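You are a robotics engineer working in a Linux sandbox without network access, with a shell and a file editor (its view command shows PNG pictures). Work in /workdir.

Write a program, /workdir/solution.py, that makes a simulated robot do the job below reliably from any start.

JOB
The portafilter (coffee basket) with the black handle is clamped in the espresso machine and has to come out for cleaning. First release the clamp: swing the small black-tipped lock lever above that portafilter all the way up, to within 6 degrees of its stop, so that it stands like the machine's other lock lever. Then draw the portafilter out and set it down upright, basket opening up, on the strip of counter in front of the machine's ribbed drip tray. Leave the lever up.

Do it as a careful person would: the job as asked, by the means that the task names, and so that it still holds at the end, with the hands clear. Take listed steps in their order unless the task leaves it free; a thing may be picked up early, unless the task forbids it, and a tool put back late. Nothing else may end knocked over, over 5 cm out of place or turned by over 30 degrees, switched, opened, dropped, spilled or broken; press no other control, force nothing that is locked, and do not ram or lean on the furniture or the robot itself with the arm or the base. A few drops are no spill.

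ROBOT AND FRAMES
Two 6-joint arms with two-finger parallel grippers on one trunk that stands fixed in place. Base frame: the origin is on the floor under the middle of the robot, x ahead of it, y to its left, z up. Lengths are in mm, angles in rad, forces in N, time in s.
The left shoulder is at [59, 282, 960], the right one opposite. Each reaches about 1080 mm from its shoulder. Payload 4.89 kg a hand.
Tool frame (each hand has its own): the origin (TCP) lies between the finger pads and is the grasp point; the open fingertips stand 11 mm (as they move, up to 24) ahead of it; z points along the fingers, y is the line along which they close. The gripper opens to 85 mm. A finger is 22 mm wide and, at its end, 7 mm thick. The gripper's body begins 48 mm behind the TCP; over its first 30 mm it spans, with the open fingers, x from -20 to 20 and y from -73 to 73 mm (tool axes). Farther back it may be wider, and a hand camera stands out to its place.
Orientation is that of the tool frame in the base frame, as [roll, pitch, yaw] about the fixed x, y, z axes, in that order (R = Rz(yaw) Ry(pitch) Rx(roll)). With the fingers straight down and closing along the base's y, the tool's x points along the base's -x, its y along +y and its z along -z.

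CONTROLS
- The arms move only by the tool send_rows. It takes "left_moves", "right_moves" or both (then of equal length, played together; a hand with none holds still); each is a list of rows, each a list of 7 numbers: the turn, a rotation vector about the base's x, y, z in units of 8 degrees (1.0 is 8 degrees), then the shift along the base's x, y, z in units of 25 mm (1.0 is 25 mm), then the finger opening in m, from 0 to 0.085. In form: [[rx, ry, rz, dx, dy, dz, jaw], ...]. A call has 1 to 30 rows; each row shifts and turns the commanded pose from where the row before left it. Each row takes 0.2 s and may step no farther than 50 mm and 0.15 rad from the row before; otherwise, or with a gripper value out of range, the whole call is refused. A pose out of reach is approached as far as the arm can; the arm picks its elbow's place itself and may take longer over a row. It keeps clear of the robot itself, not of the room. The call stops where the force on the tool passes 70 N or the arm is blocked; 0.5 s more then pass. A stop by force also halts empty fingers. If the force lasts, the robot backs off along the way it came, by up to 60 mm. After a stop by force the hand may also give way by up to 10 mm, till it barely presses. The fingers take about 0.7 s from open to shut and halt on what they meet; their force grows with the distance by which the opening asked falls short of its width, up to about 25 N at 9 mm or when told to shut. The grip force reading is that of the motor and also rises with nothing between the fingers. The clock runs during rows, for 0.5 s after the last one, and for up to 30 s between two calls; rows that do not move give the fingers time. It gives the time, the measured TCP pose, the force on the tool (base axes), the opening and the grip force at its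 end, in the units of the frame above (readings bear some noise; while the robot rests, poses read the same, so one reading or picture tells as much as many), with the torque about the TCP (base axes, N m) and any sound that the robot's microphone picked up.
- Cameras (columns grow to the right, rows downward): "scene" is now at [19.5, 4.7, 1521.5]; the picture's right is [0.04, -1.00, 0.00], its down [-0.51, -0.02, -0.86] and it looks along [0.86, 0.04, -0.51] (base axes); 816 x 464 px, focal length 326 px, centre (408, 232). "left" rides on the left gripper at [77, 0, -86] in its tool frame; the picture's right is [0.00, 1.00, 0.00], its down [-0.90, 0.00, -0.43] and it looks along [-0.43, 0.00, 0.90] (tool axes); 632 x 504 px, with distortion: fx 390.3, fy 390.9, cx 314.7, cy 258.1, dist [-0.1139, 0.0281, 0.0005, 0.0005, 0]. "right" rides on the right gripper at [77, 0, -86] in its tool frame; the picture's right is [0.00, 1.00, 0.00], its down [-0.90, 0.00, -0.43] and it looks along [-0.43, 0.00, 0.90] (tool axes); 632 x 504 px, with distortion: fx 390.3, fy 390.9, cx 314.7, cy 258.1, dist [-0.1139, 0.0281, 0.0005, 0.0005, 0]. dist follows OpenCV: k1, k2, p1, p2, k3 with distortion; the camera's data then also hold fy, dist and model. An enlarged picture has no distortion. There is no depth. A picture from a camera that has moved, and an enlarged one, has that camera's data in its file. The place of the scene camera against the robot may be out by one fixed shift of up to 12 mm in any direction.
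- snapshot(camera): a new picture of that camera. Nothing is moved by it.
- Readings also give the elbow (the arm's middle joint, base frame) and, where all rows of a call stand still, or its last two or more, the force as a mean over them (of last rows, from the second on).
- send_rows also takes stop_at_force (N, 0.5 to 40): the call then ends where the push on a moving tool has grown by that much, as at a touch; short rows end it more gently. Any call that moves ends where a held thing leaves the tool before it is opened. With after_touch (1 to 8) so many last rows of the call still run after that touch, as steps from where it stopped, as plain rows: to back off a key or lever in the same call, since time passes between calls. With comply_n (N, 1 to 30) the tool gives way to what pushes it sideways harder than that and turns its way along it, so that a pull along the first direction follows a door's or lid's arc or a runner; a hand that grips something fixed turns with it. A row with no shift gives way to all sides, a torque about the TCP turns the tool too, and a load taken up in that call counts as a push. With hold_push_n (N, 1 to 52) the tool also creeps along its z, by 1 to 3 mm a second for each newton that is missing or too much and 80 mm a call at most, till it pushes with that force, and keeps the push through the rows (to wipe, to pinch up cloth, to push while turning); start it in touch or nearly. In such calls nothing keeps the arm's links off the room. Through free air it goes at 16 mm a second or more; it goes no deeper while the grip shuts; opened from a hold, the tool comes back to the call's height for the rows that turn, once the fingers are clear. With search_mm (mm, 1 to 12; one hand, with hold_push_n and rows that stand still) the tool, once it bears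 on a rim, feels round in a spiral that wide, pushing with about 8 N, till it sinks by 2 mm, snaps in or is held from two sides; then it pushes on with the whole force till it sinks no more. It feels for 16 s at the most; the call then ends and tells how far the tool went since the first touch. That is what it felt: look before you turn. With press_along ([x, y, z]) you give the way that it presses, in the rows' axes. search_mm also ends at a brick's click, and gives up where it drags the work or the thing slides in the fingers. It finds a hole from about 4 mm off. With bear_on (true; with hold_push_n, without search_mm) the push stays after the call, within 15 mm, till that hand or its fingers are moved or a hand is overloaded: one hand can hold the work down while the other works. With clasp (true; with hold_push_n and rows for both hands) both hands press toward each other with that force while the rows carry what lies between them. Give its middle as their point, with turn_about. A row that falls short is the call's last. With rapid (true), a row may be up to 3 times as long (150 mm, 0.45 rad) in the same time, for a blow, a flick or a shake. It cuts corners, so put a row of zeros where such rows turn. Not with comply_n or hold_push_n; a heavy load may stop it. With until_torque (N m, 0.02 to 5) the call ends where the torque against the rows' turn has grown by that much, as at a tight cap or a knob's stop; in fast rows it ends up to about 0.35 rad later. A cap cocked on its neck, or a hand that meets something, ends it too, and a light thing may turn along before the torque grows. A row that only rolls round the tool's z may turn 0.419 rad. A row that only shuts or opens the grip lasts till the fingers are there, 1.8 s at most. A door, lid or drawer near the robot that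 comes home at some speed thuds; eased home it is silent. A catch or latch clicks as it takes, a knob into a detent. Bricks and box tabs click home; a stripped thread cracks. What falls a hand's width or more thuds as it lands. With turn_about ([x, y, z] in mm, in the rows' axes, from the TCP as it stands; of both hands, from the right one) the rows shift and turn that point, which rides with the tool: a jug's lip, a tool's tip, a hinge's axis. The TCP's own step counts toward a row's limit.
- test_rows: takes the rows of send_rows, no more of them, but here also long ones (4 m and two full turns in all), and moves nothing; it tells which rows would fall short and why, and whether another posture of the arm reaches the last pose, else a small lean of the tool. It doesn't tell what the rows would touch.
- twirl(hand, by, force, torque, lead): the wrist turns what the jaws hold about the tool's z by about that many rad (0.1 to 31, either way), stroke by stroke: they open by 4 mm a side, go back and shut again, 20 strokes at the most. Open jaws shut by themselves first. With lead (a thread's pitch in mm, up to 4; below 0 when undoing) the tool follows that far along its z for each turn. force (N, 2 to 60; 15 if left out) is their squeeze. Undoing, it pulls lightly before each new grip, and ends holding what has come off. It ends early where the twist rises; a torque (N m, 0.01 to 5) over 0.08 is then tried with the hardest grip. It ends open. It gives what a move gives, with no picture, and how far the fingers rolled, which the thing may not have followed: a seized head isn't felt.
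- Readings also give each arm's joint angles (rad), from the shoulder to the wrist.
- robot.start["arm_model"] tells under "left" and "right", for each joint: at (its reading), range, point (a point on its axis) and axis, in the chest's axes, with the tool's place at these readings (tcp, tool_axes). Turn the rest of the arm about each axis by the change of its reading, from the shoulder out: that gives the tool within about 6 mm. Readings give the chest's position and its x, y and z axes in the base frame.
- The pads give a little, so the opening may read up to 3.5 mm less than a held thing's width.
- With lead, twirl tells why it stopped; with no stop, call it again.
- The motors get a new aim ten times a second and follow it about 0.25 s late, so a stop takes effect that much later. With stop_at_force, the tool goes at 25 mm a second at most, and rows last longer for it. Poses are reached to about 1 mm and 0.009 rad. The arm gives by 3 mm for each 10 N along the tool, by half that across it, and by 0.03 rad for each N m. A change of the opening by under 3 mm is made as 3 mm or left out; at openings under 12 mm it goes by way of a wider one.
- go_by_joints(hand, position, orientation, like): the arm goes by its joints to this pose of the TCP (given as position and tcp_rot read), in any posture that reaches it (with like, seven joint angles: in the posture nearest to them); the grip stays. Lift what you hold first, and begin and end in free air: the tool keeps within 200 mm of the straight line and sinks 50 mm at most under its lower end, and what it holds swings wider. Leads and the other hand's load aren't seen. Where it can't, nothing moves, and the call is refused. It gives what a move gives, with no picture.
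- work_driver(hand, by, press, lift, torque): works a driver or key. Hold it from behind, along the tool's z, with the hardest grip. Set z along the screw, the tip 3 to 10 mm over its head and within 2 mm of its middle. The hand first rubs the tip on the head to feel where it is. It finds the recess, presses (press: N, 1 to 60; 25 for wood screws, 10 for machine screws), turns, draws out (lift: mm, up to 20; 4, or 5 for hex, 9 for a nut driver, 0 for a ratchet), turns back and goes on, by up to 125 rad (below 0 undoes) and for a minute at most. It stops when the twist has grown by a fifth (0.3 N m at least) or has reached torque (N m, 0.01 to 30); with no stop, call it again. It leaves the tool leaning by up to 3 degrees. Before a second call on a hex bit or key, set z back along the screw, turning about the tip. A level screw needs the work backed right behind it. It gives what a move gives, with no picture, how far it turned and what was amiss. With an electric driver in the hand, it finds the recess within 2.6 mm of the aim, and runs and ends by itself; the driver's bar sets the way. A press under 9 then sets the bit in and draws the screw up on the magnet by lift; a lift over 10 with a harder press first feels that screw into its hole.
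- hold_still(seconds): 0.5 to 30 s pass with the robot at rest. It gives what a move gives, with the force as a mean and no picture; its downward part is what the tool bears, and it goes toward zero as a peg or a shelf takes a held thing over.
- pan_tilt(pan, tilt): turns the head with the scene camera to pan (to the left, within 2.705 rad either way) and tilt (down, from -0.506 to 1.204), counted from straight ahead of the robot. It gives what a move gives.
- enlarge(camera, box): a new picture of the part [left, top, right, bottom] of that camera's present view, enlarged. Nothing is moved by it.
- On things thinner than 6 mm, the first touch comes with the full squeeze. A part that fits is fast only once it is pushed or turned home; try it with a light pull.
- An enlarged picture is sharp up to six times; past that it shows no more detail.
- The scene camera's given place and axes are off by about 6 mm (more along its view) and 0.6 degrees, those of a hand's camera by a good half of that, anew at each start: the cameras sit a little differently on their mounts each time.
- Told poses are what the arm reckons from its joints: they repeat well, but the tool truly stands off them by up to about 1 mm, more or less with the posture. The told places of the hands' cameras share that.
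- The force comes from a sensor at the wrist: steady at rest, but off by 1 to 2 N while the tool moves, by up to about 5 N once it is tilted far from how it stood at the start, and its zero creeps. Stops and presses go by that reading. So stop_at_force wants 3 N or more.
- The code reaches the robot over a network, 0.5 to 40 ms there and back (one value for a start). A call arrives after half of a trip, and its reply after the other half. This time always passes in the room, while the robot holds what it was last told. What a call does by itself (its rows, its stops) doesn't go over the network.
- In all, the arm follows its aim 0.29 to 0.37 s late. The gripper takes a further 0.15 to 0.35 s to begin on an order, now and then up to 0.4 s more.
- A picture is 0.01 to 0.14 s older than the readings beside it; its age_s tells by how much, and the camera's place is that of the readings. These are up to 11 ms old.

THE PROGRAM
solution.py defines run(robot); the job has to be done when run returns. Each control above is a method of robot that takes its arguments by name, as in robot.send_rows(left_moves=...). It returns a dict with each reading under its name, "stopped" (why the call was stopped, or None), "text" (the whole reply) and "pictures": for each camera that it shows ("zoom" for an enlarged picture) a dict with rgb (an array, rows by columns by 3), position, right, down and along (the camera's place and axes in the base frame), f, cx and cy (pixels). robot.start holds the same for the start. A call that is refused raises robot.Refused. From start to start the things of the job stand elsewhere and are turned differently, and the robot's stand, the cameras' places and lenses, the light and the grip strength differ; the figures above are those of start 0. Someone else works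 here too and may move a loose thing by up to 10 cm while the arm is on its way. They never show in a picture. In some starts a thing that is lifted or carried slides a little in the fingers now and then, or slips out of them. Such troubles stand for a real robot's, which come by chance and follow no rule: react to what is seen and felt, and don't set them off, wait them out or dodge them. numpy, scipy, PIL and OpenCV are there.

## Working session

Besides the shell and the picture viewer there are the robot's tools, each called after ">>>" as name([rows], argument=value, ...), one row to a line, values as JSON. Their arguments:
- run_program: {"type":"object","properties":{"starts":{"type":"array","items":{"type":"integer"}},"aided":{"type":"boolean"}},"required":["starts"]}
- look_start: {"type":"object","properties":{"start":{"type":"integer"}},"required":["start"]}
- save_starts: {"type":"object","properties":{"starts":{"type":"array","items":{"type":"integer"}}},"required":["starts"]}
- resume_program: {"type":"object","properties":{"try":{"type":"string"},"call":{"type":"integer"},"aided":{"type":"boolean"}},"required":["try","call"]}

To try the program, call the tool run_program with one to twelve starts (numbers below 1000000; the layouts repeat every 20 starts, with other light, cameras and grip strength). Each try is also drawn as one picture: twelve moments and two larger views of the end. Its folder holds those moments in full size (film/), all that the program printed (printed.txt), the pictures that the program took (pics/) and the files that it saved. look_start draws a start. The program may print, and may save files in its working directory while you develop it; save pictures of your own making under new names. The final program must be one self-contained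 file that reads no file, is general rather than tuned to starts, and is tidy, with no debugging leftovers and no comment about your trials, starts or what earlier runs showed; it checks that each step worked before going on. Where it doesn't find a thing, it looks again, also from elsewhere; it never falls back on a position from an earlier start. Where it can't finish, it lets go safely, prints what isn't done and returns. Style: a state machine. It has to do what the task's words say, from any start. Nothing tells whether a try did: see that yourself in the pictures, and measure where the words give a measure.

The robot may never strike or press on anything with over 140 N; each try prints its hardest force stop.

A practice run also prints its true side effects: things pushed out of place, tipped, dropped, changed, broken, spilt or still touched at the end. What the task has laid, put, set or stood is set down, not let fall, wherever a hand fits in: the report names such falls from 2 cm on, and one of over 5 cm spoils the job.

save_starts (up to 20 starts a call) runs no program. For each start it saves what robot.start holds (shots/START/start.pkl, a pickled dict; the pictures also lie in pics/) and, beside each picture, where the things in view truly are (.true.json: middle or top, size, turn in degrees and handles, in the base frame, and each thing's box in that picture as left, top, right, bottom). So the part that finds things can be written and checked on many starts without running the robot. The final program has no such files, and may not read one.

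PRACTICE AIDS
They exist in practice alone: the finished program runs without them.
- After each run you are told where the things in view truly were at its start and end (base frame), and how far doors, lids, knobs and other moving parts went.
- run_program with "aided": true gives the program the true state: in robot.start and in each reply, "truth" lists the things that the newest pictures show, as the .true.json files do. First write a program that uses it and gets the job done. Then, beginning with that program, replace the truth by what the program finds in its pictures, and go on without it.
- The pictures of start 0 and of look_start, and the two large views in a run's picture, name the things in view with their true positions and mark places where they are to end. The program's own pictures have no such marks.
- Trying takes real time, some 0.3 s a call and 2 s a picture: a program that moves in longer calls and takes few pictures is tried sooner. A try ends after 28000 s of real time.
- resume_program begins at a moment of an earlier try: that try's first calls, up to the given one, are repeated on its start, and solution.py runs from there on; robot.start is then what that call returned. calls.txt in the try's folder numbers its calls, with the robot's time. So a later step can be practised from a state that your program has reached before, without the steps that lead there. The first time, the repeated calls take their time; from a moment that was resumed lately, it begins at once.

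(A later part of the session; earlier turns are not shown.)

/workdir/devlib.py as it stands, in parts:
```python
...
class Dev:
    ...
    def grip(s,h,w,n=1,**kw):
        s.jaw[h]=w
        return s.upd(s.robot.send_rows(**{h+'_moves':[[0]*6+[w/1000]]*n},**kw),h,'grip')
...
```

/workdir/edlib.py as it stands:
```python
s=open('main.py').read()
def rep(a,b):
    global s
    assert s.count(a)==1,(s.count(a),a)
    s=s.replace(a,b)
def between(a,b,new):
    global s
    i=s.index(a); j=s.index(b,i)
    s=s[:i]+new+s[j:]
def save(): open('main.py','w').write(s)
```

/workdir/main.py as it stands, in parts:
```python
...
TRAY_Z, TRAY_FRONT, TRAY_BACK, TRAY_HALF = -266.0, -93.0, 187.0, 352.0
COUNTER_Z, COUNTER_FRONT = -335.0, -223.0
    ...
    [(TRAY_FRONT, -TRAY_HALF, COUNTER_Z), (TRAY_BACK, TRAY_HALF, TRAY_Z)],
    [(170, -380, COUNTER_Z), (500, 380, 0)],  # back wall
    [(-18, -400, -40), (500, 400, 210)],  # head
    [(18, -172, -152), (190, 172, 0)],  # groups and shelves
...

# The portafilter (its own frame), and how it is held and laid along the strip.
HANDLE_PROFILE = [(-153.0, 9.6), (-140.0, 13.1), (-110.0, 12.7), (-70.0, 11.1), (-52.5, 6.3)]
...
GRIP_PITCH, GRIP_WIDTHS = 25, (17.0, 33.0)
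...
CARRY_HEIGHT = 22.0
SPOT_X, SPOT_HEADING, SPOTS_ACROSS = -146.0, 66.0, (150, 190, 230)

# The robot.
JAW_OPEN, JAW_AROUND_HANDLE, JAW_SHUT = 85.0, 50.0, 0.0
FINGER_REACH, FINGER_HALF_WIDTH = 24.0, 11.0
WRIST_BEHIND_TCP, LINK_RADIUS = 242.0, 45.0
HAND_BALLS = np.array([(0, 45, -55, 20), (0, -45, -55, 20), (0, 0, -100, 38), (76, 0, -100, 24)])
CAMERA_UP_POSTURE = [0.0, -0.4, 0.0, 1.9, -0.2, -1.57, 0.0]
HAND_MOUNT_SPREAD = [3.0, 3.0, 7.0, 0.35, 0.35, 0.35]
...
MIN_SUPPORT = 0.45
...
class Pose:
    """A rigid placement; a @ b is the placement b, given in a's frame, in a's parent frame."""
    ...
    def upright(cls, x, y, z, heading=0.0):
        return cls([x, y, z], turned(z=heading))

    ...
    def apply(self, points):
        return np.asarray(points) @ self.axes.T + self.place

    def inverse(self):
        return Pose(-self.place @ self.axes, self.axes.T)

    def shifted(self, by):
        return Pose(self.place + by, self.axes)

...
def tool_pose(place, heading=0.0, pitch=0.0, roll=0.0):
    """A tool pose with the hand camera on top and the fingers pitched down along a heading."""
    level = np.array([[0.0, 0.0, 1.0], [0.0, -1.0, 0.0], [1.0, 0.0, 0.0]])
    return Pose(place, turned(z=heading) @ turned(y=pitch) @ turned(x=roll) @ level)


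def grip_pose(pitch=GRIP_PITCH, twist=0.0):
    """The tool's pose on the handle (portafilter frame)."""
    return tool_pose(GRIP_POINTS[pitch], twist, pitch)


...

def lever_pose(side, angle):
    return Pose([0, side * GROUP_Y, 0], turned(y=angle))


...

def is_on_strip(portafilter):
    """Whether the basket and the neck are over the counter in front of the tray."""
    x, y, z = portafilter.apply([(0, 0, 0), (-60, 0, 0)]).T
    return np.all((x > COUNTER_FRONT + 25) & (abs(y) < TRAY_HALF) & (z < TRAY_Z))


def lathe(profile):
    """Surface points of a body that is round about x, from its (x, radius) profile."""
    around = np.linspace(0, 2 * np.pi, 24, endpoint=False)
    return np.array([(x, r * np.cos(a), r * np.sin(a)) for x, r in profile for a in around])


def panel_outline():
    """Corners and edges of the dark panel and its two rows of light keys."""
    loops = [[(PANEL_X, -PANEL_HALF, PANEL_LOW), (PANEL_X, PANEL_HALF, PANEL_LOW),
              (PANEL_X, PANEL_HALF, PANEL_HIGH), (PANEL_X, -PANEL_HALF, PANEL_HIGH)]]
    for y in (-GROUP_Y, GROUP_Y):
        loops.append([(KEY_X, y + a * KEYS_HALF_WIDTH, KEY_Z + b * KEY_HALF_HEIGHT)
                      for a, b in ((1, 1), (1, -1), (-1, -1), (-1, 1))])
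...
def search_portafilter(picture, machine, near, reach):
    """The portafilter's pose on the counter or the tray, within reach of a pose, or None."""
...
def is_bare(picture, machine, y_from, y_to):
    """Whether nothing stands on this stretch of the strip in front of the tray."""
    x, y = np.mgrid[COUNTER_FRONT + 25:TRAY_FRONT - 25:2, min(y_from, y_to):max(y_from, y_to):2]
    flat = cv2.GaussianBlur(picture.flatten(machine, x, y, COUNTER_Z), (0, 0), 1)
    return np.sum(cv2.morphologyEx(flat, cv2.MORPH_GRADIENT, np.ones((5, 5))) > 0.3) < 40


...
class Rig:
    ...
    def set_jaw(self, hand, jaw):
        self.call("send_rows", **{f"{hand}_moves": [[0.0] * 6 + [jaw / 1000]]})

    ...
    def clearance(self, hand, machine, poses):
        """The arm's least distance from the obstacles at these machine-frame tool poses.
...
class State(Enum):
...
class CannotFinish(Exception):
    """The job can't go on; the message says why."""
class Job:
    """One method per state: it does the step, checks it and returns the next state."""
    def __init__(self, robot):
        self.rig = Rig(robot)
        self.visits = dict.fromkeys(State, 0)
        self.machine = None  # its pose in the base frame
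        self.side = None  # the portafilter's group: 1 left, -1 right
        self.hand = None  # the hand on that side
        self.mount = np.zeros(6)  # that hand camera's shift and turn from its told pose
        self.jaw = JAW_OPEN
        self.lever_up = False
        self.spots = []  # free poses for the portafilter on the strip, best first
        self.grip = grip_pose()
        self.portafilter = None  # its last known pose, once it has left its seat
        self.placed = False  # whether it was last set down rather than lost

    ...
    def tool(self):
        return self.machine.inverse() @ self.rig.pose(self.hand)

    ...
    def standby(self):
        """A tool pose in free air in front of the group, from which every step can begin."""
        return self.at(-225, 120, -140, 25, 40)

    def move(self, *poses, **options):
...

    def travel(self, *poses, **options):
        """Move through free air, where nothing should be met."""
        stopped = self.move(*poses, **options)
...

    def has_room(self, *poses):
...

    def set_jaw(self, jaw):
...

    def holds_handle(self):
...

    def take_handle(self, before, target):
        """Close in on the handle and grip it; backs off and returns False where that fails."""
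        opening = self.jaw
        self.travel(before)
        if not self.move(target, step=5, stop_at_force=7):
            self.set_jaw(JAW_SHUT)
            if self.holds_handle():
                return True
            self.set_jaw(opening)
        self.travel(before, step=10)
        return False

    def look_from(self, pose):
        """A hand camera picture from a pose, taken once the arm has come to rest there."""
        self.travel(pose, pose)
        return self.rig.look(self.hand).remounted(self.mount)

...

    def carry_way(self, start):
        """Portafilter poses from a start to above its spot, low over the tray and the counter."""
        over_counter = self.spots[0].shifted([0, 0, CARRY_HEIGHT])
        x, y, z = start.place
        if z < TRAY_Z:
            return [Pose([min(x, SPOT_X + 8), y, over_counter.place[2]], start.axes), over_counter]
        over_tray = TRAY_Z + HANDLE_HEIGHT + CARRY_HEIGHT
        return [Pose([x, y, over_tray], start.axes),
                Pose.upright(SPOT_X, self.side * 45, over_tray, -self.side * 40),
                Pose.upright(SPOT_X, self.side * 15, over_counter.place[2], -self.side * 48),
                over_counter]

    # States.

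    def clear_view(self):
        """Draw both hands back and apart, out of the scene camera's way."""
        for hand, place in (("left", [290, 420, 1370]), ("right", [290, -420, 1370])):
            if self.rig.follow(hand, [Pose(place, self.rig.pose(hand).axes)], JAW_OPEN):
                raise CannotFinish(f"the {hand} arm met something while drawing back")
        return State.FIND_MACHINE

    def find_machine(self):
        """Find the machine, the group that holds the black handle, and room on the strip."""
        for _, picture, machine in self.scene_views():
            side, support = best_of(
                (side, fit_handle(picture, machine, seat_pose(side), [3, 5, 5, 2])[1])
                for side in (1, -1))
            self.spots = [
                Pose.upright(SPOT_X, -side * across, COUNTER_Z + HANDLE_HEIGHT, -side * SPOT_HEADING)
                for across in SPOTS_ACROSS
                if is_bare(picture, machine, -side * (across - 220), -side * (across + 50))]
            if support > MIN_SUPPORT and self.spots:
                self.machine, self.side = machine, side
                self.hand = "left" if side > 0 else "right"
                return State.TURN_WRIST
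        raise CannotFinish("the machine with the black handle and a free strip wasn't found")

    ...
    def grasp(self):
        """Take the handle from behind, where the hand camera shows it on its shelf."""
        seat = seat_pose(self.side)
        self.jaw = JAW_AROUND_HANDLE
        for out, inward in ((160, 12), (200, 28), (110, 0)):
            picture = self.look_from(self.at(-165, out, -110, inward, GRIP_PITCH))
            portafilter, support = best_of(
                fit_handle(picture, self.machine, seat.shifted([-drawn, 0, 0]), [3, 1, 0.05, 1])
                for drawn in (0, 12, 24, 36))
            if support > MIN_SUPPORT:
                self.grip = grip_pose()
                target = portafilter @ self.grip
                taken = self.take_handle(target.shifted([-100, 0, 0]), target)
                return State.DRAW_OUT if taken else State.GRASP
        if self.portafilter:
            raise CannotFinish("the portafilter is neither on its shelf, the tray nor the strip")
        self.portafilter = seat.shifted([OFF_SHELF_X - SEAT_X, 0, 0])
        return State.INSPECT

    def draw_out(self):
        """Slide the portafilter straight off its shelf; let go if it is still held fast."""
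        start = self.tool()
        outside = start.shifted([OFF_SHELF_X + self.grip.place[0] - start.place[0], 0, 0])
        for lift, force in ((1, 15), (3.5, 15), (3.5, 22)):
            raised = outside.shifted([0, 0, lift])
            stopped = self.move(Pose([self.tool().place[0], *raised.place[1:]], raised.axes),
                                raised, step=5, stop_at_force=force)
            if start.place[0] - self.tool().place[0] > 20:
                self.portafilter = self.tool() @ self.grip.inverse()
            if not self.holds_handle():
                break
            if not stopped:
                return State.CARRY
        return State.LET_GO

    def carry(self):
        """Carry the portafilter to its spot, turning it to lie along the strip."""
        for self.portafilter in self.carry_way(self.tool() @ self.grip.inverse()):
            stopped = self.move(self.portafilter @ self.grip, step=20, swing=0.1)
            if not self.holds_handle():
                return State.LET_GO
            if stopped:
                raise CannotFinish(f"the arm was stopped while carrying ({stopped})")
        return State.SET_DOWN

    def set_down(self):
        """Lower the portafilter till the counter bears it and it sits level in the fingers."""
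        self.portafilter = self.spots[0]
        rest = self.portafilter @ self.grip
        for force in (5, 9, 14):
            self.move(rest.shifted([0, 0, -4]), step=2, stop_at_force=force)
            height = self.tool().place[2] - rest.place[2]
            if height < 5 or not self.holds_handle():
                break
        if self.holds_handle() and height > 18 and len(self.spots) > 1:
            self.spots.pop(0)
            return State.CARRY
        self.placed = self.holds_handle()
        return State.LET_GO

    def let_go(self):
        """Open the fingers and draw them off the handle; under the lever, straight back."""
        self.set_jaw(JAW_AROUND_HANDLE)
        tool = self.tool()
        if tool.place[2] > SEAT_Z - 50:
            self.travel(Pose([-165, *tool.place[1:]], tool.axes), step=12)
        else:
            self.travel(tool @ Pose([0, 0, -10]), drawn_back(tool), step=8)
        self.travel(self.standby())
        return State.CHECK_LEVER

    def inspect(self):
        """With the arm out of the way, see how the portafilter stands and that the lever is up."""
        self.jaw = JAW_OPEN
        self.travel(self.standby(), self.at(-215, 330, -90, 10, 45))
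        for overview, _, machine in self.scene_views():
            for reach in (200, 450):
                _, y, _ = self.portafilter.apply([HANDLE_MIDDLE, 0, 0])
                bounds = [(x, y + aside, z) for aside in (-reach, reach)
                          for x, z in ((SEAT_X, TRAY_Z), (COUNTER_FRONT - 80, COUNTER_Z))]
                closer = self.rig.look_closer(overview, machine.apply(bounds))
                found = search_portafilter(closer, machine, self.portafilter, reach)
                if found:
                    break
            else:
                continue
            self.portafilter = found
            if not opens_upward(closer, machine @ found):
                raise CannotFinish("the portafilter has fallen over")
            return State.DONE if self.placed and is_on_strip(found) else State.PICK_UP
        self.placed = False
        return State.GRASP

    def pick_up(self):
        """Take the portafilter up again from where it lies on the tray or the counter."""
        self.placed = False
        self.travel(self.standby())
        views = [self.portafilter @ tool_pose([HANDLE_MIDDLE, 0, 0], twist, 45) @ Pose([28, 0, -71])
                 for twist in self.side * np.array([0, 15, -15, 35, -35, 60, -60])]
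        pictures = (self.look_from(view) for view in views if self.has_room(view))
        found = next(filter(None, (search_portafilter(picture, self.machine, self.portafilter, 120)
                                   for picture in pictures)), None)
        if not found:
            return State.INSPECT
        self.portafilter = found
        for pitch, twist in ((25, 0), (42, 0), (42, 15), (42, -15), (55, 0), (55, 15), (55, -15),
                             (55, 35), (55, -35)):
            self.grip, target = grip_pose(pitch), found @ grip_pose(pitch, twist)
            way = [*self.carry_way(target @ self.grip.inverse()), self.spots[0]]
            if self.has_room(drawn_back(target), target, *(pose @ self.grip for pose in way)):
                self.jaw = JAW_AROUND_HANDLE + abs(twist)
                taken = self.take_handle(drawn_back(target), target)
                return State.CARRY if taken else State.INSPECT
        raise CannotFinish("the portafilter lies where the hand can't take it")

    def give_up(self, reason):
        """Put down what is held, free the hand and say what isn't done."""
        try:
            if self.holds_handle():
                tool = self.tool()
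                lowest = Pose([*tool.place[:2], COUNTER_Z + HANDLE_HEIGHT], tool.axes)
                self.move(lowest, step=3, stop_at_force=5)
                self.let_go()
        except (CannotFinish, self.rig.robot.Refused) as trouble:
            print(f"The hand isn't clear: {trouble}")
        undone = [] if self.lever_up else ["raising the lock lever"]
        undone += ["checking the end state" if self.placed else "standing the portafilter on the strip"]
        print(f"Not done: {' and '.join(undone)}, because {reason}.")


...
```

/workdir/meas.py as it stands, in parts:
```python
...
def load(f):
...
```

```bash
cd /workdir && python - <<'EOF'
from edlib import *
between('# The portafilter (its own frame)','# The robot.','''# The portafilter (its own frame), and how it is held and stood (machine frame).
HANDLE_PROFILE = [(-153.0, 9.6), (-140.0, 13.1), (-110.0, 12.7), (-70.0, 11.1), (-52.5, 6.3)]
HANDLE_MIDDLE, HANDLE_HEIGHT, RIM_Z = -105.0, 20.0, 14.0
GRIP_X, GRIP_WIDTHS = -94.0, (17.0, 33.0)
CARRY_HEIGHT = 15.0
EDGE_INSET, EDGE_HEADING = 54.0, 25.0
SPOT_X, SPOT_HEADING, SPOTS_ACROSS = -146.0, 70.0, (190, 230, 160)

''')
rep('''HAND_BALLS = np.array([(0, 45, -55, 20), (0, -45, -55, 20), (0, 0, -100, 38), (76, 0, -100, 24)])
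''','''HAND_BALLS = np.array([(0, 32, 8, 15), (0, -32, 8, 15), (0, 45, -55, 20), (0, -45, -55, 20),
                       (0, 0, -100, 38), (76, 0, -100, 24)])
''')
rep('''    [(170, -380, COUNTER_Z), (500, 380, 0)],  # back wall
''','''    [(-250, -1500, COUNTER_Z), (TRAY_FRONT, -270, -225)],  # things beside the strip's ends
    [(-250, 400, COUNTER_Z), (TRAY_FRONT, 1500, -225)],
    [(170, -380, COUNTER_Z), (500, 380, 0)],  # back wall
''')
between('def grip_pose(','def lever_pose','''def cradle_grip(side):
    """One finger under the handle and one over it (portafilter frame).

    This bears the heavy basket without friction, but needs free room under the handle.
    """
    return tool_pose([GRIP_X, 0, 0], -side * 35, 0, side * 90)


def pinch_grip(pitch, twist=0.0):
    """The fingers on the handle's sides, their tips just off the ground (portafilter frame)."""
    sin, cos = np.sin(np.radians(pitch)), np.cos(np.radians(pitch))
    above_axis = FINGER_REACH * sin + FINGER_HALF_WIDTH * cos + 3 - HANDLE_HEIGHT
    return tool_pose([GRIP_X, 0, 0], twist, pitch) @ Pose([0, 0, -above_axis / sin])


def drawn_back(tool):
    """The tool pose behind a grip, with the fingers clear of the handle."""
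    return tool @ Pose([0, 0, -80])


def hovering(tool):
    """The tool moved into the free air in front of the machine and above the counter's edge."""
    return Pose([min(tool.place[0], -225), tool.place[1], -170], tool.axes)


''')
between('def is_on_strip(','def lathe(','''def is_on_strip(portafilter):
    """Whether it lies on the counter in front of the tray, with the handle not sticking out."""
    x, y, z = portafilter.apply([(0, 0, 0), (HANDLE_PROFILE[0][0], 0, 0)]).T
    return np.all((x > COUNTER_FRONT + np.array([35, 0])) & (abs(y) < TRAY_HALF) & (z < TRAY_Z))


def carry_way(start, goal):
    """Portafilter poses from a start to above a goal, low over the tray or the counter."""
    x, y, z = start.place
    goal_x, goal_y, _ = goal.place
    level = (TRAY_Z if z > TRAY_Z else COUNTER_Z) + HANDLE_HEIGHT + CARRY_HEIGHT
    way = [Pose([x, y if z < level else (y + goal_y) / 2, level], start.axes)]
    if abs(goal_x - x) > 80:
        way.append(Pose([x, goal_y, level], goal.axes))
    return way + [Pose([goal_x, goal_y, level], goal.axes)]


''')
rep('''        self.spots = []  # free poses for the portafilter on the strip, best first
        self.grip = grip_pose()
''','''        self.spots = []  # the y of free places on the strip, best first
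        self.grip = None  # the tool's pose in the portafilter frame
        self.cradled = False  # whether that is the cradle grip
        self.goal = None  # where the portafilter is being carried to
''')
between('    def take_handle(','    def look_from','''    def take_handle(self, target):
        """Close in on the handle and grip it; backs off and returns False where that fails."""
        opening = self.jaw
        self.travel(drawn_back(target))
        if not self.move(target, step=5, stop_at_force=7):
            self.set_jaw(JAW_SHUT)
            if self.holds_handle():
                return True
            self.set_jaw(opening)
        self.travel(drawn_back(target), step=10)
        self.travel(hovering(self.tool()))
        return False

''')
between('    def carry_way(self','    # States.','''    def goal_from(self, start):
        """Where the present grip takes the portafilter.

        The cradle grip lets go at the counter's edge. The pinch only shifts it: on the tray to
        the edge where it can be cradled, and on the counter to lie along the strip.
        """
        if not self.cradled and start.place[2] < TRAY_Z:
            return Pose.upright(SPOT_X, self.spots[0], COUNTER_Z + HANDLE_HEIGHT,
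                                -self.side * SPOT_HEADING)
        edge, level = (COUNTER_FRONT, COUNTER_Z) if self.cradled else (TRAY_FRONT, TRAY_Z)
        return Pose.upright(edge + EDGE_INSET, self.spots[0], level + HANDLE_HEIGHT,
                            -self.side * EDGE_HEADING)

''')
between('            self.spots = [\n','            if support > MIN_SUPPORT and self.spots','''            self.spots = [y for y in -side * np.array(SPOTS_ACROSS)
                          if is_bare(picture, machine, y + side * 220, y - side * 50)]
''')
rep("inward, GRIP_PITCH))","inward, 25))")
between('                self.grip = grip_pose()\n','        if self.portafilter:\n','''                self.grip, self.cradled = cradle_grip(self.side), True
                return State.DRAW_OUT if self.take_handle(portafilter @ self.grip) else State.GRASP
''')
rep("((1, 15), (3.5, 15), (3.5, 22))","((1.5, 15), (4, 15), (4, 22))")
between('    def carry(self)','    def inspect(','''    def carry(self):
        """Carry the portafilter to above the place where this grip can stand it."""
        start = self.tool() @ self.grip.inverse()
        self.goal = self.goal_from(start)
        for pose in carry_way(start, self.goal):
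            stopped = self.move(pose @ self.grip, step=16, swing=0.08)
            self.portafilter = self.tool() @ self.grip.inverse()
            if not self.holds_handle():
                return State.LET_GO
            if stopped:
                raise CannotFinish(f"the arm was stopped while carrying ({stopped})")
        return State.SET_DOWN

    def set_down(self):
        """Lower the portafilter till the counter or the tray bears it."""
        rest = self.goal @ self.grip
        self.move(rest.shifted([0, 0, 10]), step=5, stop_at_force=6)
        for force in (4.5, 8):
            self.move(rest.shifted([0, 0, -3]), step=2, stop_at_force=force)
            height = self.tool().place[2] - rest.place[2]
            if height < 5 or not self.holds_handle():
                break
        if self.holds_handle() and height > CARRY_HEIGHT + 3:
            self.spots.pop(0)
            if not self.spots:
                raise CannotFinish("something is in the way wherever the portafilter could stand")
            return State.CARRY
        self.portafilter, self.placed = self.goal, self.holds_handle()
        return State.LET_GO

    def let_go(self):
        """Open the fingers and draw them off the handle."""
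        self.set_jaw(JAW_AROUND_HANDLE)
        clear = drawn_back(self.tool())
        self.travel(clear, step=10)
        self.travel(hovering(clear))
        if self.placed and not is_on_strip(self.portafilter):
            return State.PICK_UP
        self.travel(self.standby())
        return State.CHECK_LEVER

''')
between('    def pick_up(','    def give_up','''    def pick_up(self):
        """Take the portafilter from where the hand camera shows it on the tray or the counter."""
        self.jaw = JAW_OPEN
        views = [self.portafilter @ tool_pose([HANDLE_MIDDLE, 0, 0], twist, 45) @ Pose([28, 0, -71])
                 for twist in self.side * np.array([0, 15, -15, 35, -35, 60, -60])]
        for view in filter(self.has_room, views):
            self.travel(hovering(view))
            found = search_portafilter(self.look_from(view), self.machine, self.portafilter, 120)
            if found:
                break
        else:
            return State.INSPECT
        self.portafilter, self.placed = found, False

        choices = [(True, cradle_grip(self.side), cradle_grip(self.side), 0)] * int(found.place[2] > TRAY_Z)
        choices += [(False, pinch_grip(pitch), pinch_grip(pitch, twist), abs(twist))
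                    for pitch, twist in PINCHES]
        for self.cradled, self.grip, approach, slack in choices:
            target = found @ approach
            goal = self.goal_from(found)
            way = [*carry_way(target @ self.grip.inverse(), goal), goal]
            if self.has_room(drawn_back(target), target, *(pose @ self.grip for pose in way)):
                self.jaw = JAW_AROUND_HANDLE + slack
                if self.cradled:
                    self.travel(hovering(drawn_back(target)))
                return State.CARRY if self.take_handle(target) else State.INSPECT
        raise CannotFinish("the portafilter lies where the hand can't take it")

''')
rep('''CARRY_HEIGHT = 15.0
''','''PINCHES = [(25, 0), (42, 0), (42, 15), (42, -15), (55, 0), (55, 15), (55, -15), (55, 35), (55, -35)]
CARRY_HEIGHT = 15.0
''')
save()
EOF
cat > t7.py <<'EOF'
import pickle,types,time
from main import *
np.set_printoptions(precision=0,suppress=True,linewidth=200)
s=pickle.load(open('shots/4/start.pkl','rb'))
for O in ((623,10),(623,110),(723,10),(723,110)):
    j=Job(types.SimpleNamespace(start=s)); j.machine=Pose([*O,1315]); j.side=-1; j.hand='right'
    j.rig.readings['right_joint angles']=[.5,-.4,0,1.9,-.2,-1.8,0]
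    C=lambda *p:np.array([j.rig.clearance('right',j.machine,[q]) for q in p])
    print(O)
    for y in SPOTS_ACROSS:
        j.spots=[y]; out=[]
        for j.cradled,st in ((True,Pose([-32,-125,-123])),(False,Pose.upright(-169,y,-315,25)),(False,Pose.upright(0,0,-246,0))):
            g=cradle_grip(-1) if j.cradled else pinch_grip(25)
            goal=j.goal_from(st)
            view=st @ tool_pose([HANDLE_MIDDLE, 0, 0], 0, 45) @ Pose([28, 0, -71])
            out.append(C(*([] if j.cradled else [hovering(view),view]),drawn_back(st@g),*[p@g for p in [st,*carry_way(st,goal),goal]],drawn_back(goal@g),hovering(drawn_back(goal@g))))
        print('  ',y,*out)
EOF
python t7.py
```

```text
(623, 10)
   190 [ 60.  58.  12.   5.  62.  12.  40. 127.] [151.  83.  84.  11.  24.  20.   5.  39.  85.] [123.  44.  75.   5.  20.  24.  11.  84. 130.]
   230 [ 60.  58.  12.   5.  62.  12.  52. 134.] [147.  83.  84.  11.  24.  20.   5.  39.  72.] [123.  44.  75.   5.  20.  24.  11.  84. 130.]
   160 [ 60.  58.  12.   5.  62.  12.  37. 125.] [152.  83.  84.  11.  24.  20.   5.  29.  91.] [123.  44.  75.   5.  20.  24.  11.  84. 131.]
(623, 110)
   190 [ 60.  58.  12.   5.  62.  12.  36. 125.] [-inf  83.  84.  11.  24.  20.   5.  39.  73.] [-inf -inf  76.   5.  20.  24.  11.  84. 130.]
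   230 [ 60.  58.  12.   5.  62.  12.  52. 134.] [-inf  83.  84.  11.  24.  20.   5.  39.  55.] [-inf -inf  76.   5.  20.  24.  11.  84. 130.]
   160 [ 60.  58.  12.   5.  62.  12.  21. 117.] [152.  83.  84.  11.  24.  20.   5.  29.  76.] [-inf -inf  76.   5.  20.  24.  11.  84. 130.]
(723, 10)
   190 [ 60.  58.  12.   5.  62.  12.  51. 133.] [152.  83.  84.  11.  24.  20.   5.  39.  90.] [116.  36.  75.   5.  20.  24.  11.  84. 131.]
   230 [ 60.  58.  12.   5.  62.  12.  52. 134.] [150.  83.  84.  11.  24.  20.   5.  39.  77.] [116.  36.  75.   5.  20.  24.  11.  84. 130.]
   160 [ 60.  58.  12.   5.  62.  12.  52. 134.] [152.  83.  84.  11.  24.  20.   5.  29.  96.] [116.  36.  75.   5.  20.  24.  11.  84. 130.]
(723, 110)
   190 [ 60.  58.  12.   5.  62.  12.  39. 126.] [-inf  83.  84.  11.  24.  20.   5.  39.  79.] [-inf -inf  76.   5.  20.  24.  11.  84. 130.]
   230 [ 60.  58.  12.   5.  62.  12.  52. 134.] [-inf -inf  84.  11.  24.  20.   5.  39.  66.] [-inf -inf  76.   5.  20.  24.  11.  84. 130.]
   160 [ 60.  58.  12.   5.  62.  12.  32. 123.] [152.  83.  84.  11.  24.  20.   5.  29.  82.] [-inf -inf  76.   5.  20.  24.  11.  84. 130.]
```

```bash
cd /workdir && python - <<'EOF'
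from edlib import *
rep("-146.0, 70.0, (190, 230, 160)","-146.0, 66.0, (150, 190, 230)")
rep('''PINCHES = [(25, 0), (42, 0), (42, 15), (42, -15), (55, 0), (55, 15), (55, -15), (55, 35), (55, -35)]
''','''PINCHES = [(pitch, twist) for twist in (0, 15, -15, 35, -35)  # the tool against the handle
           for pitch in (25, 42, 55) if pitch > 25 or twist == 0]
''')
between('def pinch_grip(','def drawn_back','''def pinch_grip(pitch):
    """The fingers on the handle's sides, their tips just off the ground (portafilter frame)."""
    sin, cos = np.sin(np.radians(pitch)), np.cos(np.radians(pitch))
    above_axis = FINGER_REACH * sin + FINGER_HALF_WIDTH * cos + 3 - HANDLE_HEIGHT
    return tool_pose([GRIP_X, 0, 0], 0, pitch) @ Pose([0, 0, -above_axis / sin])


def is_cradle(grip):
    return abs(grip.axes[2, 1]) > 0.5


def twisted(portafilter, angle):
    """The portafilter turned about the upright through the place where it is gripped."""
    return portafilter @ Pose.upright(GRIP_X, 0, 0, angle) @ Pose([-GRIP_X, 0, 0])


''')
rep("        self.cradled = False  # whether that is the cradle grip\n","")
rep('''        if not self.cradled and start''','''        cradled = is_cradle(self.grip)
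        if not cradled and start''')
rep("if self.cradled else (TRAY_FRONT","if cradled else (TRAY_FRONT")
rep("self.grip, self.cradled = cradle_grip(self.side), True","self.grip = cradle_grip(self.side)")
between('    def pick_up(','    def give_up','''    def pick_up(self):
        """Take the portafilter from where the hand camera shows it on the tray or the counter."""
        self.jaw = JAW_OPEN
        views = (drawn_back(twisted(self.portafilter, twist) @ pinch_grip(25)).shifted([0, 0, 35])
                 for twist in (0, 20, -20, 45, -45, 80, -80))
        for view in filter(self.has_room, views):
            found = search_portafilter(self.look_from(view), self.machine, self.portafilter, 120)
            if found:
                break
        else:
            return State.INSPECT
        self.portafilter, self.placed = found, False

        cradles = [(cradle_grip(self.side), 0)] if found.place[2] > TRAY_Z else []
        for self.grip, twist in cradles + [(pinch_grip(pitch), twist) for pitch, twist in PINCHES]:
            start, goal = twisted(found, twist), self.goal_from(found)
            way = [pose @ self.grip for pose in (start, *carry_way(start, goal), goal)]
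            if self.has_room(drawn_back(way[0]), *way):
                self.jaw = JAW_AROUND_HANDLE + abs(twist)
                if is_cradle(self.grip):
                    self.travel(hovering(drawn_back(way[0])))
                return State.CARRY if self.take_handle(way[0]) else State.INSPECT
        raise CannotFinish("the portafilter lies where the hand can't take it")

''')
save()
EOF
cat main.py devtail.py > solution.py && python -c "import solution"
```

```text
(no output)
```

>>> run_program(starts=[100,70,91,86])

```text
start 100: the program ran to its end; ended at 109 s after 52 calls; force stops 0; side effects: none; picture: runs/024_start100/film.png
truly, at the start (base frame, mm): right group lock lever middle [627.0, -115.0, 1287.0], turned to 55.0 degrees (shut 0.0, open 55.0); black portafilter middle [681.0, -115.0, 1187.0], turned -90.0 degrees; coffee station edge top [515.0, 30.0, 980.0], turned -90.0 degrees; left group lock lever middle [624.0, 135.0, 1336.0], turned to 0.0 degrees (shut 0.0, open 55.0); hot water knob middle [665.0, 290.0, 1395.0], turned to 0.0 degrees (shut 0.0, open 90.0); left short key middle [671.0, 168.0, 1390.0], slid to -0.0 (shut 0.0, open 4.0); left long key middle [671.0, 135.0, 1390.0], slid to -0.0 (shut 0.0, open 4.0); left group piston middle [740.0, 135.0, 1234.0], slid to 0.0 (shut 0.0, open 28.0); left flush key middle [671.0, 102.0, 1390.0], slid to -0.0 (shut 0.0, open 4.0); steam wand middle [628.0, -270.0, 1370.0], slid to 0.0 (shut 0.0, open 105.0); cappuccino cup middle [749.0, 300.0, 1491.0], turned -180.0 degrees; steam knob middle [665.0, -270.0, 1395.0], turned to 0.0 degrees (shut 0.0, open 90.0); cappuccino cup middle [749.0, 185.0, 1491.0], turned -180.0 degrees; right flush key middle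 [671.0, -148.0, 1390.0], slid to -0.0 (shut 0.0, open 4.0); right long key middle [671.0, -115.0, 1390.0], slid to -0.0 (shut 0.0, open 4.0); right short key middle [671.0, -82.0, 1390.0], slid to -0.0 (shut 0.0, open 4.0)
truly, at the end (base frame, mm): right group lock lever middle [624.0, -115.0, 1336.0], turned to 0.0 degrees (shut 0.0, open 55.0); black portafilter middle [502.0, 106.0, 997.0], turned -24.0 degrees; coffee station edge top [515.0, 30.0, 980.0], turned -90.0 degrees; steel milk jug middle [509.0, -326.0, 1030.0], turned 20.0 degrees; steam wand middle [628.0, -270.0, 1370.0], slid to 0.0 (shut 0.0, open 105.0); steam knob middle [665.0, -270.0, 1395.0], turned to 0.0 degrees (shut 0.0, open 90.0); right flush key middle [671.0, -148.0, 1390.0], slid to -0.0 (shut 0.0, open 4.0); grinder single dose key middle [735.0, -492.0, 1260.0], slid to -0.0 (shut 0.0, open 4.0); right long key middle [671.0, -115.0, 1390.0], slid to -0.0 (shut 0.0, open 4.0); right group piston middle [740.0, -115.0, 1234.0], slid to 0.0 (shut 0.0, open 28.0); right short key middle [671.0, -82.0, 1390.0], slid to -0.0 (shut 0.0, open 4.0); grinder double dose key middle [735.0, -548.0, 1260.0], slid to -0.0 (shut 0.0, open 4.0); hot water knob middle [665.0, 290.0, 1395.0], turned to 0.0 degrees (shut 0.0, open 90.0); wooden portafilter middle [620.0, -652.0, 997.0], turned -15.0 degrees; espresso cup middle [749.0, -205.0, 1486.0], turned -180.0 degrees; bean hopper gate middle [790.0, -520.0, 1376.0], slid to 35.0 (shut 0.0, open 35.0)
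truly, parts that move: right group lock lever turns from 0 (shut) to 55 (open) degrees: 55 at the start, -0 to 55 on the way, 0 at the end; left group lock lever turns from 0 (shut) to 55 (open) degrees: 0 at the start, 0 to 0 on the way, 0 at the end; hot water knob turns from 0 (shut) to 90 (open) degrees: 0 at the start, 0 to 0 on the way, 0 at the end; left short key slides from 0 (shut) to 4 (open) mm: -0 at the start, -0 to -0 on the way, -0 at the end; left long key slides from 0 (shut) to 4 (open) mm: -0 at the start, -0 to -0 on the way, -0 at the end; left group piston slides from 0 (shut) to 28 (open) mm: 0 at the start, 0 to 0 on the way, 0 at the end; left flush key slides from 0 (shut) to 4 (open) mm: -0 at the start, -0 to -0 on the way, -0 at the end; steam wand slides from 0 (shut) to 105 (open) mm: 0 at the start, 0 to 0 on the way, 0 at the end

start 70: the program ran to its end; ended at 79 s after 33 calls; force stops 0; side effects: none; picture: runs/024_start70/film.png
truly, at the start (base frame, mm): right group lock lever middle [577.0, -15.0, 1287.0], turned to 55.0 degrees (shut 0.0, open 55.0); black portafilter middle [631.0, -15.0, 1187.0], turned -90.0 degrees; coffee station edge top [465.0, 130.0, 980.0], turned -90.0 degrees; steam wand middle [578.0, -170.0, 1370.0], slid to 0.0 (shut 0.0, open 105.0); steam knob middle [615.0, -170.0, 1395.0], turned to 0.0 degrees (shut 0.0, open 90.0); left group lock lever middle [574.0, 235.0, 1336.0], turned to 0.0 degrees (shut 0.0, open 55.0); right flush key middle [621.0, -48.0, 1390.0], slid to -0.0 (shut 0.0, open 4.0); left flush key middle [621.0, 202.0, 1390.0], slid to -0.0 (shut 0.0, open 4.0); left long key middle [621.0, 235.0, 1390.0], slid to -0.0 (shut 0.0, open 4.0);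 right long key middle [621.0, -15.0, 1390.0], slid to -0.0 (shut 0.0, open 4.0); left short key middle [621.0, 268.0, 1390.0], slid to -0.0 (shut 0.0, open 4.0); right short key middle [621.0, 18.0, 1390.0], slid to -0.0 (shut 0.0, open 4.0); hot water knob middle [616.0, 390.0, 1395.0], turned to 0.0 degrees (shut 0.0, open 90.0); espresso cup middle [699.0, -105.0, 1486.0], turned 180.0 degrees; cappuccino cup middle [699.0, 170.0, 1491.0], turned 180.0 degrees; espresso cup middle [699.0, -18.0, 1486.0], turned 180.0 degrees
truly, at the end (base frame, mm): right group lock lever middle [574.0, -15.0, 1336.0], turned to 0.0 degrees (shut 0.0, open 55.0); black portafilter middle [400.0, 233.0, 997.0], turned -64.0 degrees; coffee station edge top [465.0, 130.0, 980.0], turned -90.0 degrees; hot water knob middle [616.0, 390.0, 1395.0], turned to 0.0 degrees (shut 0.0, open 90.0); left group lock lever middle [574.0, 235.0, 1336.0], turned to 0.0 degrees (shut 0.0, open 55.0); left short key middle [621.0, 268.0, 1390.0], slid to -0.0 (shut 0.0, open 4.0); left long key middle [621.0, 235.0, 1390.0], slid to -0.0 (shut 0.0, open 4.0); left flush key middle [621.0, 202.0, 1390.0], slid to -0.0 (shut 0.0, open 4.0); left group piston middle [690.0, 235.0, 1234.0], slid to 0.0 (shut 0.0, open 28.0); cappuccino cup middle [699.0, 400.0, 1491.0], turned 180.0 degrees; steel milk jug middle [459.0, -226.0, 1030.0], turned 20.0 degrees
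truly, parts that move: right group lock lever turns from 0 (shut) to 55 (open) degrees: 55 at the start, -0 to 55 on the way, 0 at the end; steam wand slides from 0 (shut) to 105 (open) mm: 0 at the start, 0 to 0 on the way, 0 at the end; steam knob turns from 0 (shut) to 90 (open) degrees: 0 at the start, 0 to 0 on the way, 0 at the end; left group lock lever turns from 0 (shut) to 55 (open) degrees: 0 at the start, 0 to 0 on the way, 0 at the end; right flush key slides from 0 (shut) to 4 (open) mm: -0 at the start, -0 to -0 on the way, -0 at the end; left flush key slides from 0 (shut) to 4 (open) mm: -0 at the start, -0 to -0 on the way, -0 at the end; left long key slides from 0 (shut) to 4 (open) mm: -0 at the start, -0 to -0 on the way, -0 at the end; right long key slides from 0 (shut) to 4 (open) mm: -0 at the start, -0 to -0 on the way, -0 at the end
Not done: checking the end state, because the arm was stopped on its way (it fell short of its pose).

start 91: the program ran to its end; ended at 108 s after 52 calls; force stops 0; side effects: none; picture: runs/024_start91/film.png
truly, at the start (base frame, mm): right group lock lever middle [677.0, -15.0, 1287.0], turned to 55.0 degrees (shut 0.0, open 55.0); black portafilter middle [731.0, -15.0, 1187.0], turned -90.0 degrees; coffee station edge top [565.0, 130.0, 980.0], turned -90.0 degrees; steam wand middle [678.0, -170.0, 1370.0], slid to 0.0 (shut 0.0, open 105.0); left group lock lever middle [674.0, 235.0, 1336.0], turned to 0.0 degrees (shut 0.0, open 55.0); steam knob middle [715.0, -170.0, 1395.0], turned to 0.0 degrees (shut 0.0, open 90.0); right flush key middle [721.0, -48.0, 1390.0], slid to -0.0 (shut 0.0, open 4.0); left flush key middle [721.0, 202.0, 1390.0], slid to -0.0 (shut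 0.0, open 4.0); right long key middle [721.0, -15.0, 1390.0], slid to -0.0 (shut 0.0, open 4.0); left long key middle [721.0, 235.0, 1390.0], slid to -0.0 (shut 0.0, open 4.0); right short key middle [721.0, 18.0, 1390.0], slid to -0.0 (shut 0.0, open 4.0); left short key middle [721.0, 268.0, 1390.0], slid to -0.0 (shut 0.0, open 4.0); espresso cup middle [799.0, -105.0, 1486.0], turned 180.0 degrees; hot water knob middle [716.0, 390.0, 1395.0], turned to 0.0 degrees (shut 0.0, open 90.0); cappuccino cup middle [799.0, 170.0, 1491.0], turned 180.0 degrees; espresso cup middle [799.0, -18.0, 1486.0], turned 180.0 degrees
truly, at the end (base frame, mm): right group lock lever middle [674.0, -15.0, 1336.0], turned to 0.0 degrees (shut 0.0, open 55.0); black portafilter middle [553.0, 204.0, 997.0], turned -24.0 degrees; coffee station edge top [565.0, 130.0, 980.0], turned -90.0 degrees; steel milk jug middle [559.0, -226.0, 1030.0], turned 20.0 degrees; steam wand middle [678.0, -170.0, 1370.0], slid to 0.0 (shut 0.0, open 105.0); steam knob middle [715.0, -170.0, 1395.0], turned to 0.0 degrees (shut 0.0, open 90.0); right flush key middle [721.0, -48.0, 1390.0], slid to -0.0 (shut 0.0, open 4.0); grinder single dose key middle [785.0, -392.0, 1260.0], slid to -0.0 (shut 0.0, open 4.0); wooden portafilter middle [670.0, -422.0, 997.0], turned -15.0 degrees; right long key middle [721.0, -15.0, 1390.0], slid to -0.0 (shut 0.0, open 4.0); right group piston middle [790.0, -15.0, 1234.0], slid to 0.0 (shut 0.0, open 28.0); right short key middle [721.0, 18.0, 1390.0], slid to -0.0 (shut 0.0, open 4.0); grinder double dose key middle [785.0, -448.0, 1260.0], slid to -0.0 (shut 0.0, open 4.0); espresso cup middle [799.0, -105.0, 1486.0], turned 180.0 degrees; bean hopper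 gate middle [839.0, -420.0, 1376.0], slid to 35.0 (shut 0.0, open 35.0); hot water knob middle [716.0, 390.0, 1395.0], turned to 0.0 degrees (shut 0.0, open 90.0)
truly, parts that move: right group lock lever turns from 0 (shut) to 55 (open) degrees: 55 at the start, -0 to 55 on the way, 0 at the end; steam wand slides from 0 (shut) to 105 (open) mm: 0 at the start, 0 to 0 on the way, 0 at the end; left group lock lever turns from 0 (shut) to 55 (open) degrees: 0 at the start, 0 to 0 on the way, 0 at the end; steam knob turns from 0 (shut) to 90 (open) degrees: 0 at the start, 0 to 0 on the way, 0 at the end; right flush key slides from 0 (shut) to 4 (open) mm: -0 at the start, -0 to -0 on the way, -0 at the end; left flush key slides from 0 (shut) to 4 (open) mm: -0 at the start, -0 to -0 on the way, -0 at the end; right long key slides from 0 (shut) to 4 (open) mm: -0 at the start, -0 to -0 on the way, -0 at the end; left long key slides from 0 (shut) to 4 (open) mm: -0 at the start, -0 to -0 on the way, -0 at the end

start 86: the program ran to its end; ended at 107 s after 52 calls; force stops 0; side effects: none; picture: runs/024_start86/film.png
truly, at the start (base frame, mm): right group lock lever middle [577.0, -115.0, 1287.0], turned to 55.0 degrees (shut 0.0, open 55.0); black portafilter middle [631.0, -115.0, 1187.0], turned -90.0 degrees; coffee station edge top [465.0, 30.0, 980.0], turned -90.0 degrees; left group lock lever middle [574.0, 135.0, 1336.0], turned to 0.0 degrees (shut 0.0, open 55.0); hot water knob middle [616.0, 290.0, 1395.0], turned to 0.0 degrees (shut 0.0, open 90.0); left short key middle [621.0, 168.0, 1390.0], slid to -0.0 (shut 0.0, open 4.0); left group piston middle [690.0, 135.0, 1234.0], slid to 0.0 (shut 0.0, open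 28.0); left long key middle [621.0, 135.0, 1390.0], slid to -0.0 (shut 0.0, open 4.0); left flush key middle [621.0, 102.0, 1390.0], slid to -0.0 (shut 0.0, open 4.0); steam wand middle [578.0, -270.0, 1370.0], slid to 0.0 (shut 0.0, open 105.0); right flush key middle [621.0, -148.0, 1390.0], slid to -0.0 (shut 0.0, open 4.0); steam knob middle [615.0, -270.0, 1395.0], turned to 0.0 degrees (shut 0.0, open 90.0); right long key middle [621.0, -115.0, 1390.0], slid to -0.0 (shut 0.0, open 4.0); right short key middle [621.0, -82.0, 1390.0], slid to -0.0 (shut 0.0, open 4.0); cappuccino cup middle [699.0, 300.0, 1491.0], turned 180.0 degrees; cappuccino cup middle [699.0, 185.0, 1491.0], turned 180.0 degrees
truly, at the end (base frame, mm): right group lock lever middle [574.0, -115.0, 1336.0], turned to 0.0 degrees (shut 0.0, open 55.0); black portafilter middle [453.0, 105.0, 997.0], turned -24.0 degrees; coffee station edge top [465.0, 30.0, 980.0], turned -90.0 degrees; steel milk jug middle [459.0, -326.0, 1030.0], turned 20.0 degrees; steam wand middle [578.0, -270.0, 1370.0], slid to 0.0 (shut 0.0, open 105.0); steam knob middle [615.0, -270.0, 1395.0], turned to 0.0 degrees (shut 0.0, open 90.0); right flush key middle [621.0, -148.0, 1390.0], slid to -0.0 (shut 0.0, open 4.0); grinder single dose key middle [685.0, -492.0, 1260.0], slid to -0.0 (shut 0.0, open 4.0); right long key middle [621.0, -115.0, 1390.0], slid to -0.0 (shut 0.0, open 4.0); right group piston middle [690.0, -115.0, 1234.0], slid to 0.0 (shut 0.0, open 28.0); hot water knob middle [616.0, 290.0, 1395.0], turned to 0.0 degrees (shut 0.0, open 90.0); grinder double dose key middle [685.0, -548.0, 1260.0], slid to -0.0 (shut 0.0, open 4.0); right short key middle [621.0, -82.0, 1390.0], slid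 to -0.0 (shut 0.0, open 4.0); left group lock lever middle [574.0, 135.0, 1336.0], turned to 0.0 degrees (shut 0.0, open 55.0); espresso cup middle [699.0, -205.0, 1486.0], turned 180.0 degrees; bean hopper gate middle [739.0, -520.0, 1376.0], slid to 35.0 (shut 0.0, open 35.0)
truly, parts that move: right group lock lever turns from 0 (shut) to 55 (open) degrees: 55 at the start, -0 to 55 on the way, 0 at the end; left group lock lever turns from 0 (shut) to 55 (open) degrees: 0 at the start, 0 to 0 on the way, 0 at the end; hot water knob turns from 0 (shut) to 90 (open) degrees: 0 at the start, 0 to 0 on the way, 0 at the end; left short key slides from 0 (shut) to 4 (open) mm: -0 at the start, -0 to -0 on the way, -0 at the end; left group piston slides from 0 (shut) to 28 (open) mm: 0 at the start, 0 to 0 on the way, 0 at the end; left long key slides from 0 (shut) to 4 (open) mm: -0 at the start, -0 to -0 on the way, -0 at the end; left flush key slides from 0 (shut) to 4 (open) mm: -0 at the start, -0 to -0 on the way, -0 at the end; steam wand slides from 0 (shut) to 105 (open) mm: 0 at the start, 0 to 0 on the way, 0 at the end
```

```bash
cd /workdir && sed -n '/^GRASP/,$p' runs/024_start70/log.txt | cut -c1-420 | sed 's/the force on the tool changed.*now l//' | tail -n +5; sed -n '/^SET_DOWN/,/^CHECK_LEVER/p' runs/024_start100/log.txt | cut -c1-150
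```

```text
   22 send_rows 46.9 [ -26.74 -124.43 -124.89] F [1.3, -1.8, -1.9] M [0.17, -0.25, 0.43] w 50.2 g 0.2   
   23 send_rows 49.1 [ -26.64 -124.43 -124.79] F [1.5, -1.8, -1.0] M [0.17, -0.21, 0.4] w 25.1 g 26.3   
DRAW_OUT
   24 send_rows 54.0 [-126.34 -124.49 -124.79] F [1.4, -1.9, -6.8] M [0.21, 0.12, 0.44] w 25.1 g 25.8   
CARRY
   25 send_rows 57.8 [-126.46   13.01 -228.99] F [1.8, -1.7, -2.2] M [0.21, 0.08, 0.46] w 25.1 g 25.6   
   26 send_rows 59.9 [-117.03  110.3  -231.29] F [0.6, -2.5, -1.0] M [0.02, 0.21, 0.33] w 25.1 g 25.7   
   27 send_rows 62.4 [-253.43  110.08 -231.49] F [0.6, -2.1, -1.0] M [0.02, 0.23, 0.32] w 25.1 g 25.9   
SET_DOWN
   28 send_rows 66.1 [-256.03  110.18 -304.49] F [0.2, -1.8, 0.0] M [-0.1, 0.3, 0.24] w 25.1 g 25.8   
   29 send_rows 68.2 [-253.53  110.58 -315.49] F [-2.0, -2.2, 2.4] M [-0.04, -0.28, 0.32] w 24.7 g 25.4   
LET_GO
   30 send_rows 71.0 [-253.63  110.38 -316.49] F [0.7, -1.7, -0.4] M [0.1, -0.08, 0.31] w 50.5 g 0.0   
   31 send_rows 73.3 [-293.82   40.93 -319.19] F [0.7, -1.1, -0.6] M [0.13, -0.09, 0.26] w 50.5 g 0.1   
   32 send_rows 75.2 [-294.22   40.63 -169.69] F [0.3, -2.1, -1.4] M [0.21, -0.14, 0.26] w 50.5 g 0.1   
PICK_UP
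   33 send_rows 78.9 [-320.78   72.47 -231.99] F [1.8, -0.3, -2.2] M [0.16, -0.2, 0.25] w 85.1 g 0.0  {'right hand out of reach, approached as far as the arm can': 'row 15 (row 15: the arm would meet the other arm; short by 6.0 mm and 0.122 rad)'} 
SET_DOWN
   28 send_rows 65.9 [-254.61  110.06 -303.95] F [3.6, 0.9, 1.0] M [-0.38, 0.55, 0.42] w 25.2 g 20.5   
   29 send_rows 68.2 [-254.21  109.96 -315.85] F [2.2, 0.4, 4.3] M [-0.23, 0.17, 0.43] w 25.2 g 19.6   
LET_GO
   30 send_rows 70.7 [-253.11  110.06 -318.85] F [4.2, 0.8, 1.2] M [-0.24, 0.22, 0.49] w 49.5 g 0.1   
   31 send_rows 73.0 [-293.57   40.99 -319.35] F [3.8, 0.6, 1.1] M [-0.21, 0.22, 0.44] w 49.5 g 0.1   
   32 send_rows 74.9 [-292.87   40.49 -170.05] F [4.0, 0.6, 0.7] M [-0.17, 0.17, 0.45] w 49.5 g 0.1   
PICK_UP
   33 send_rows 79.0 [-327.04   77.72 -244.35] F [3.5, 2.2, 2.7] M [-0.34, 0.59, -0.06] w 85.2 g 0.1   
        best search_portafilter [(Pose([-169.02  150.53 -315.  ],25.1), 0.96), (Pose([-216.99   63.48 -315.06],39.7), 0.48), (Pose([ -28.05  -18.47 -2
      search_portafilter Pose([-169.02  150.53 -315.  ],25.1) 0.2s
   35 send_rows 80.4 [-325.24   76.82 -277.45] F [2.6, 1.9, 2.3] M [-0.3, 0.5, -0.08] w 50.4 g 0.1   
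   36 send_rows 84.3 [-259.51  107.46 -312.85] F [2.6, 2.2, 2.4] M [-0.34, 0.49, -0.12] w 50.4 g 0.0   
   37 send_rows 85.8 [-259.41  107.46 -312.85] F [3.1, 2.4, 2.1] M [-0.3, 0.48, -0.05] w 27.3 g 18.8   
CARRY
   38 send_rows 86.7 [-259.01  107.36 -298.85] F [3.2, 2.6, -1.5] M [-0.44, 0.69, -0.13] w 27.3 g 18.8   
   39 send_rows 89.2 [-187.76   57.3  -295.55] F [1.9, 1.3, -2.0] M [-0.16, 0.31, 0.34] w 27.3 g 18.6   
SET_DOWN
   40 send_rows 90.3 [-186.86   57.89 -301.35] F [1.8, -0.2, 2.1] M [0.14, 0.12, 0.27] w 26.7 g 19.0   
   41 send_rows 92.6 [-186.86   57.59 -312.65] F [3.0, 0.8, -1.8] M [-0.28, 0.36, 0.32] w 26.7 g 18.9 stopped in row 7 (right hand): the force on the 
LET_GO
   42 send_rows 93.9 [-187.06   58.39 -312.85] F [2.0, 1.0, 0.6] M [-0.19, 0.27, 0.21] w 49.5 g 0.1   
   43 send_rows 96.4 [-215.72   -7.38 -277.95] F [3.4, 0.8, 0.3] M [-0.14, 0.35, 0.37] w 49.5 g 0.1   
   44 send_rows 98.1 [-225.42   -7.27 -169.45] F [2.0, 0.5, 0.0] M [-0.1, 0.22, 0.23] w 49.5 g 0.0   
   45 send_rows 100.2 [-225.02 -120.47 -140.35] F [2.9, 2.0, 2.3] M [-0.35, 0.55, -0.07] w 49.5 g 0.1   
CHECK_LEVER
```

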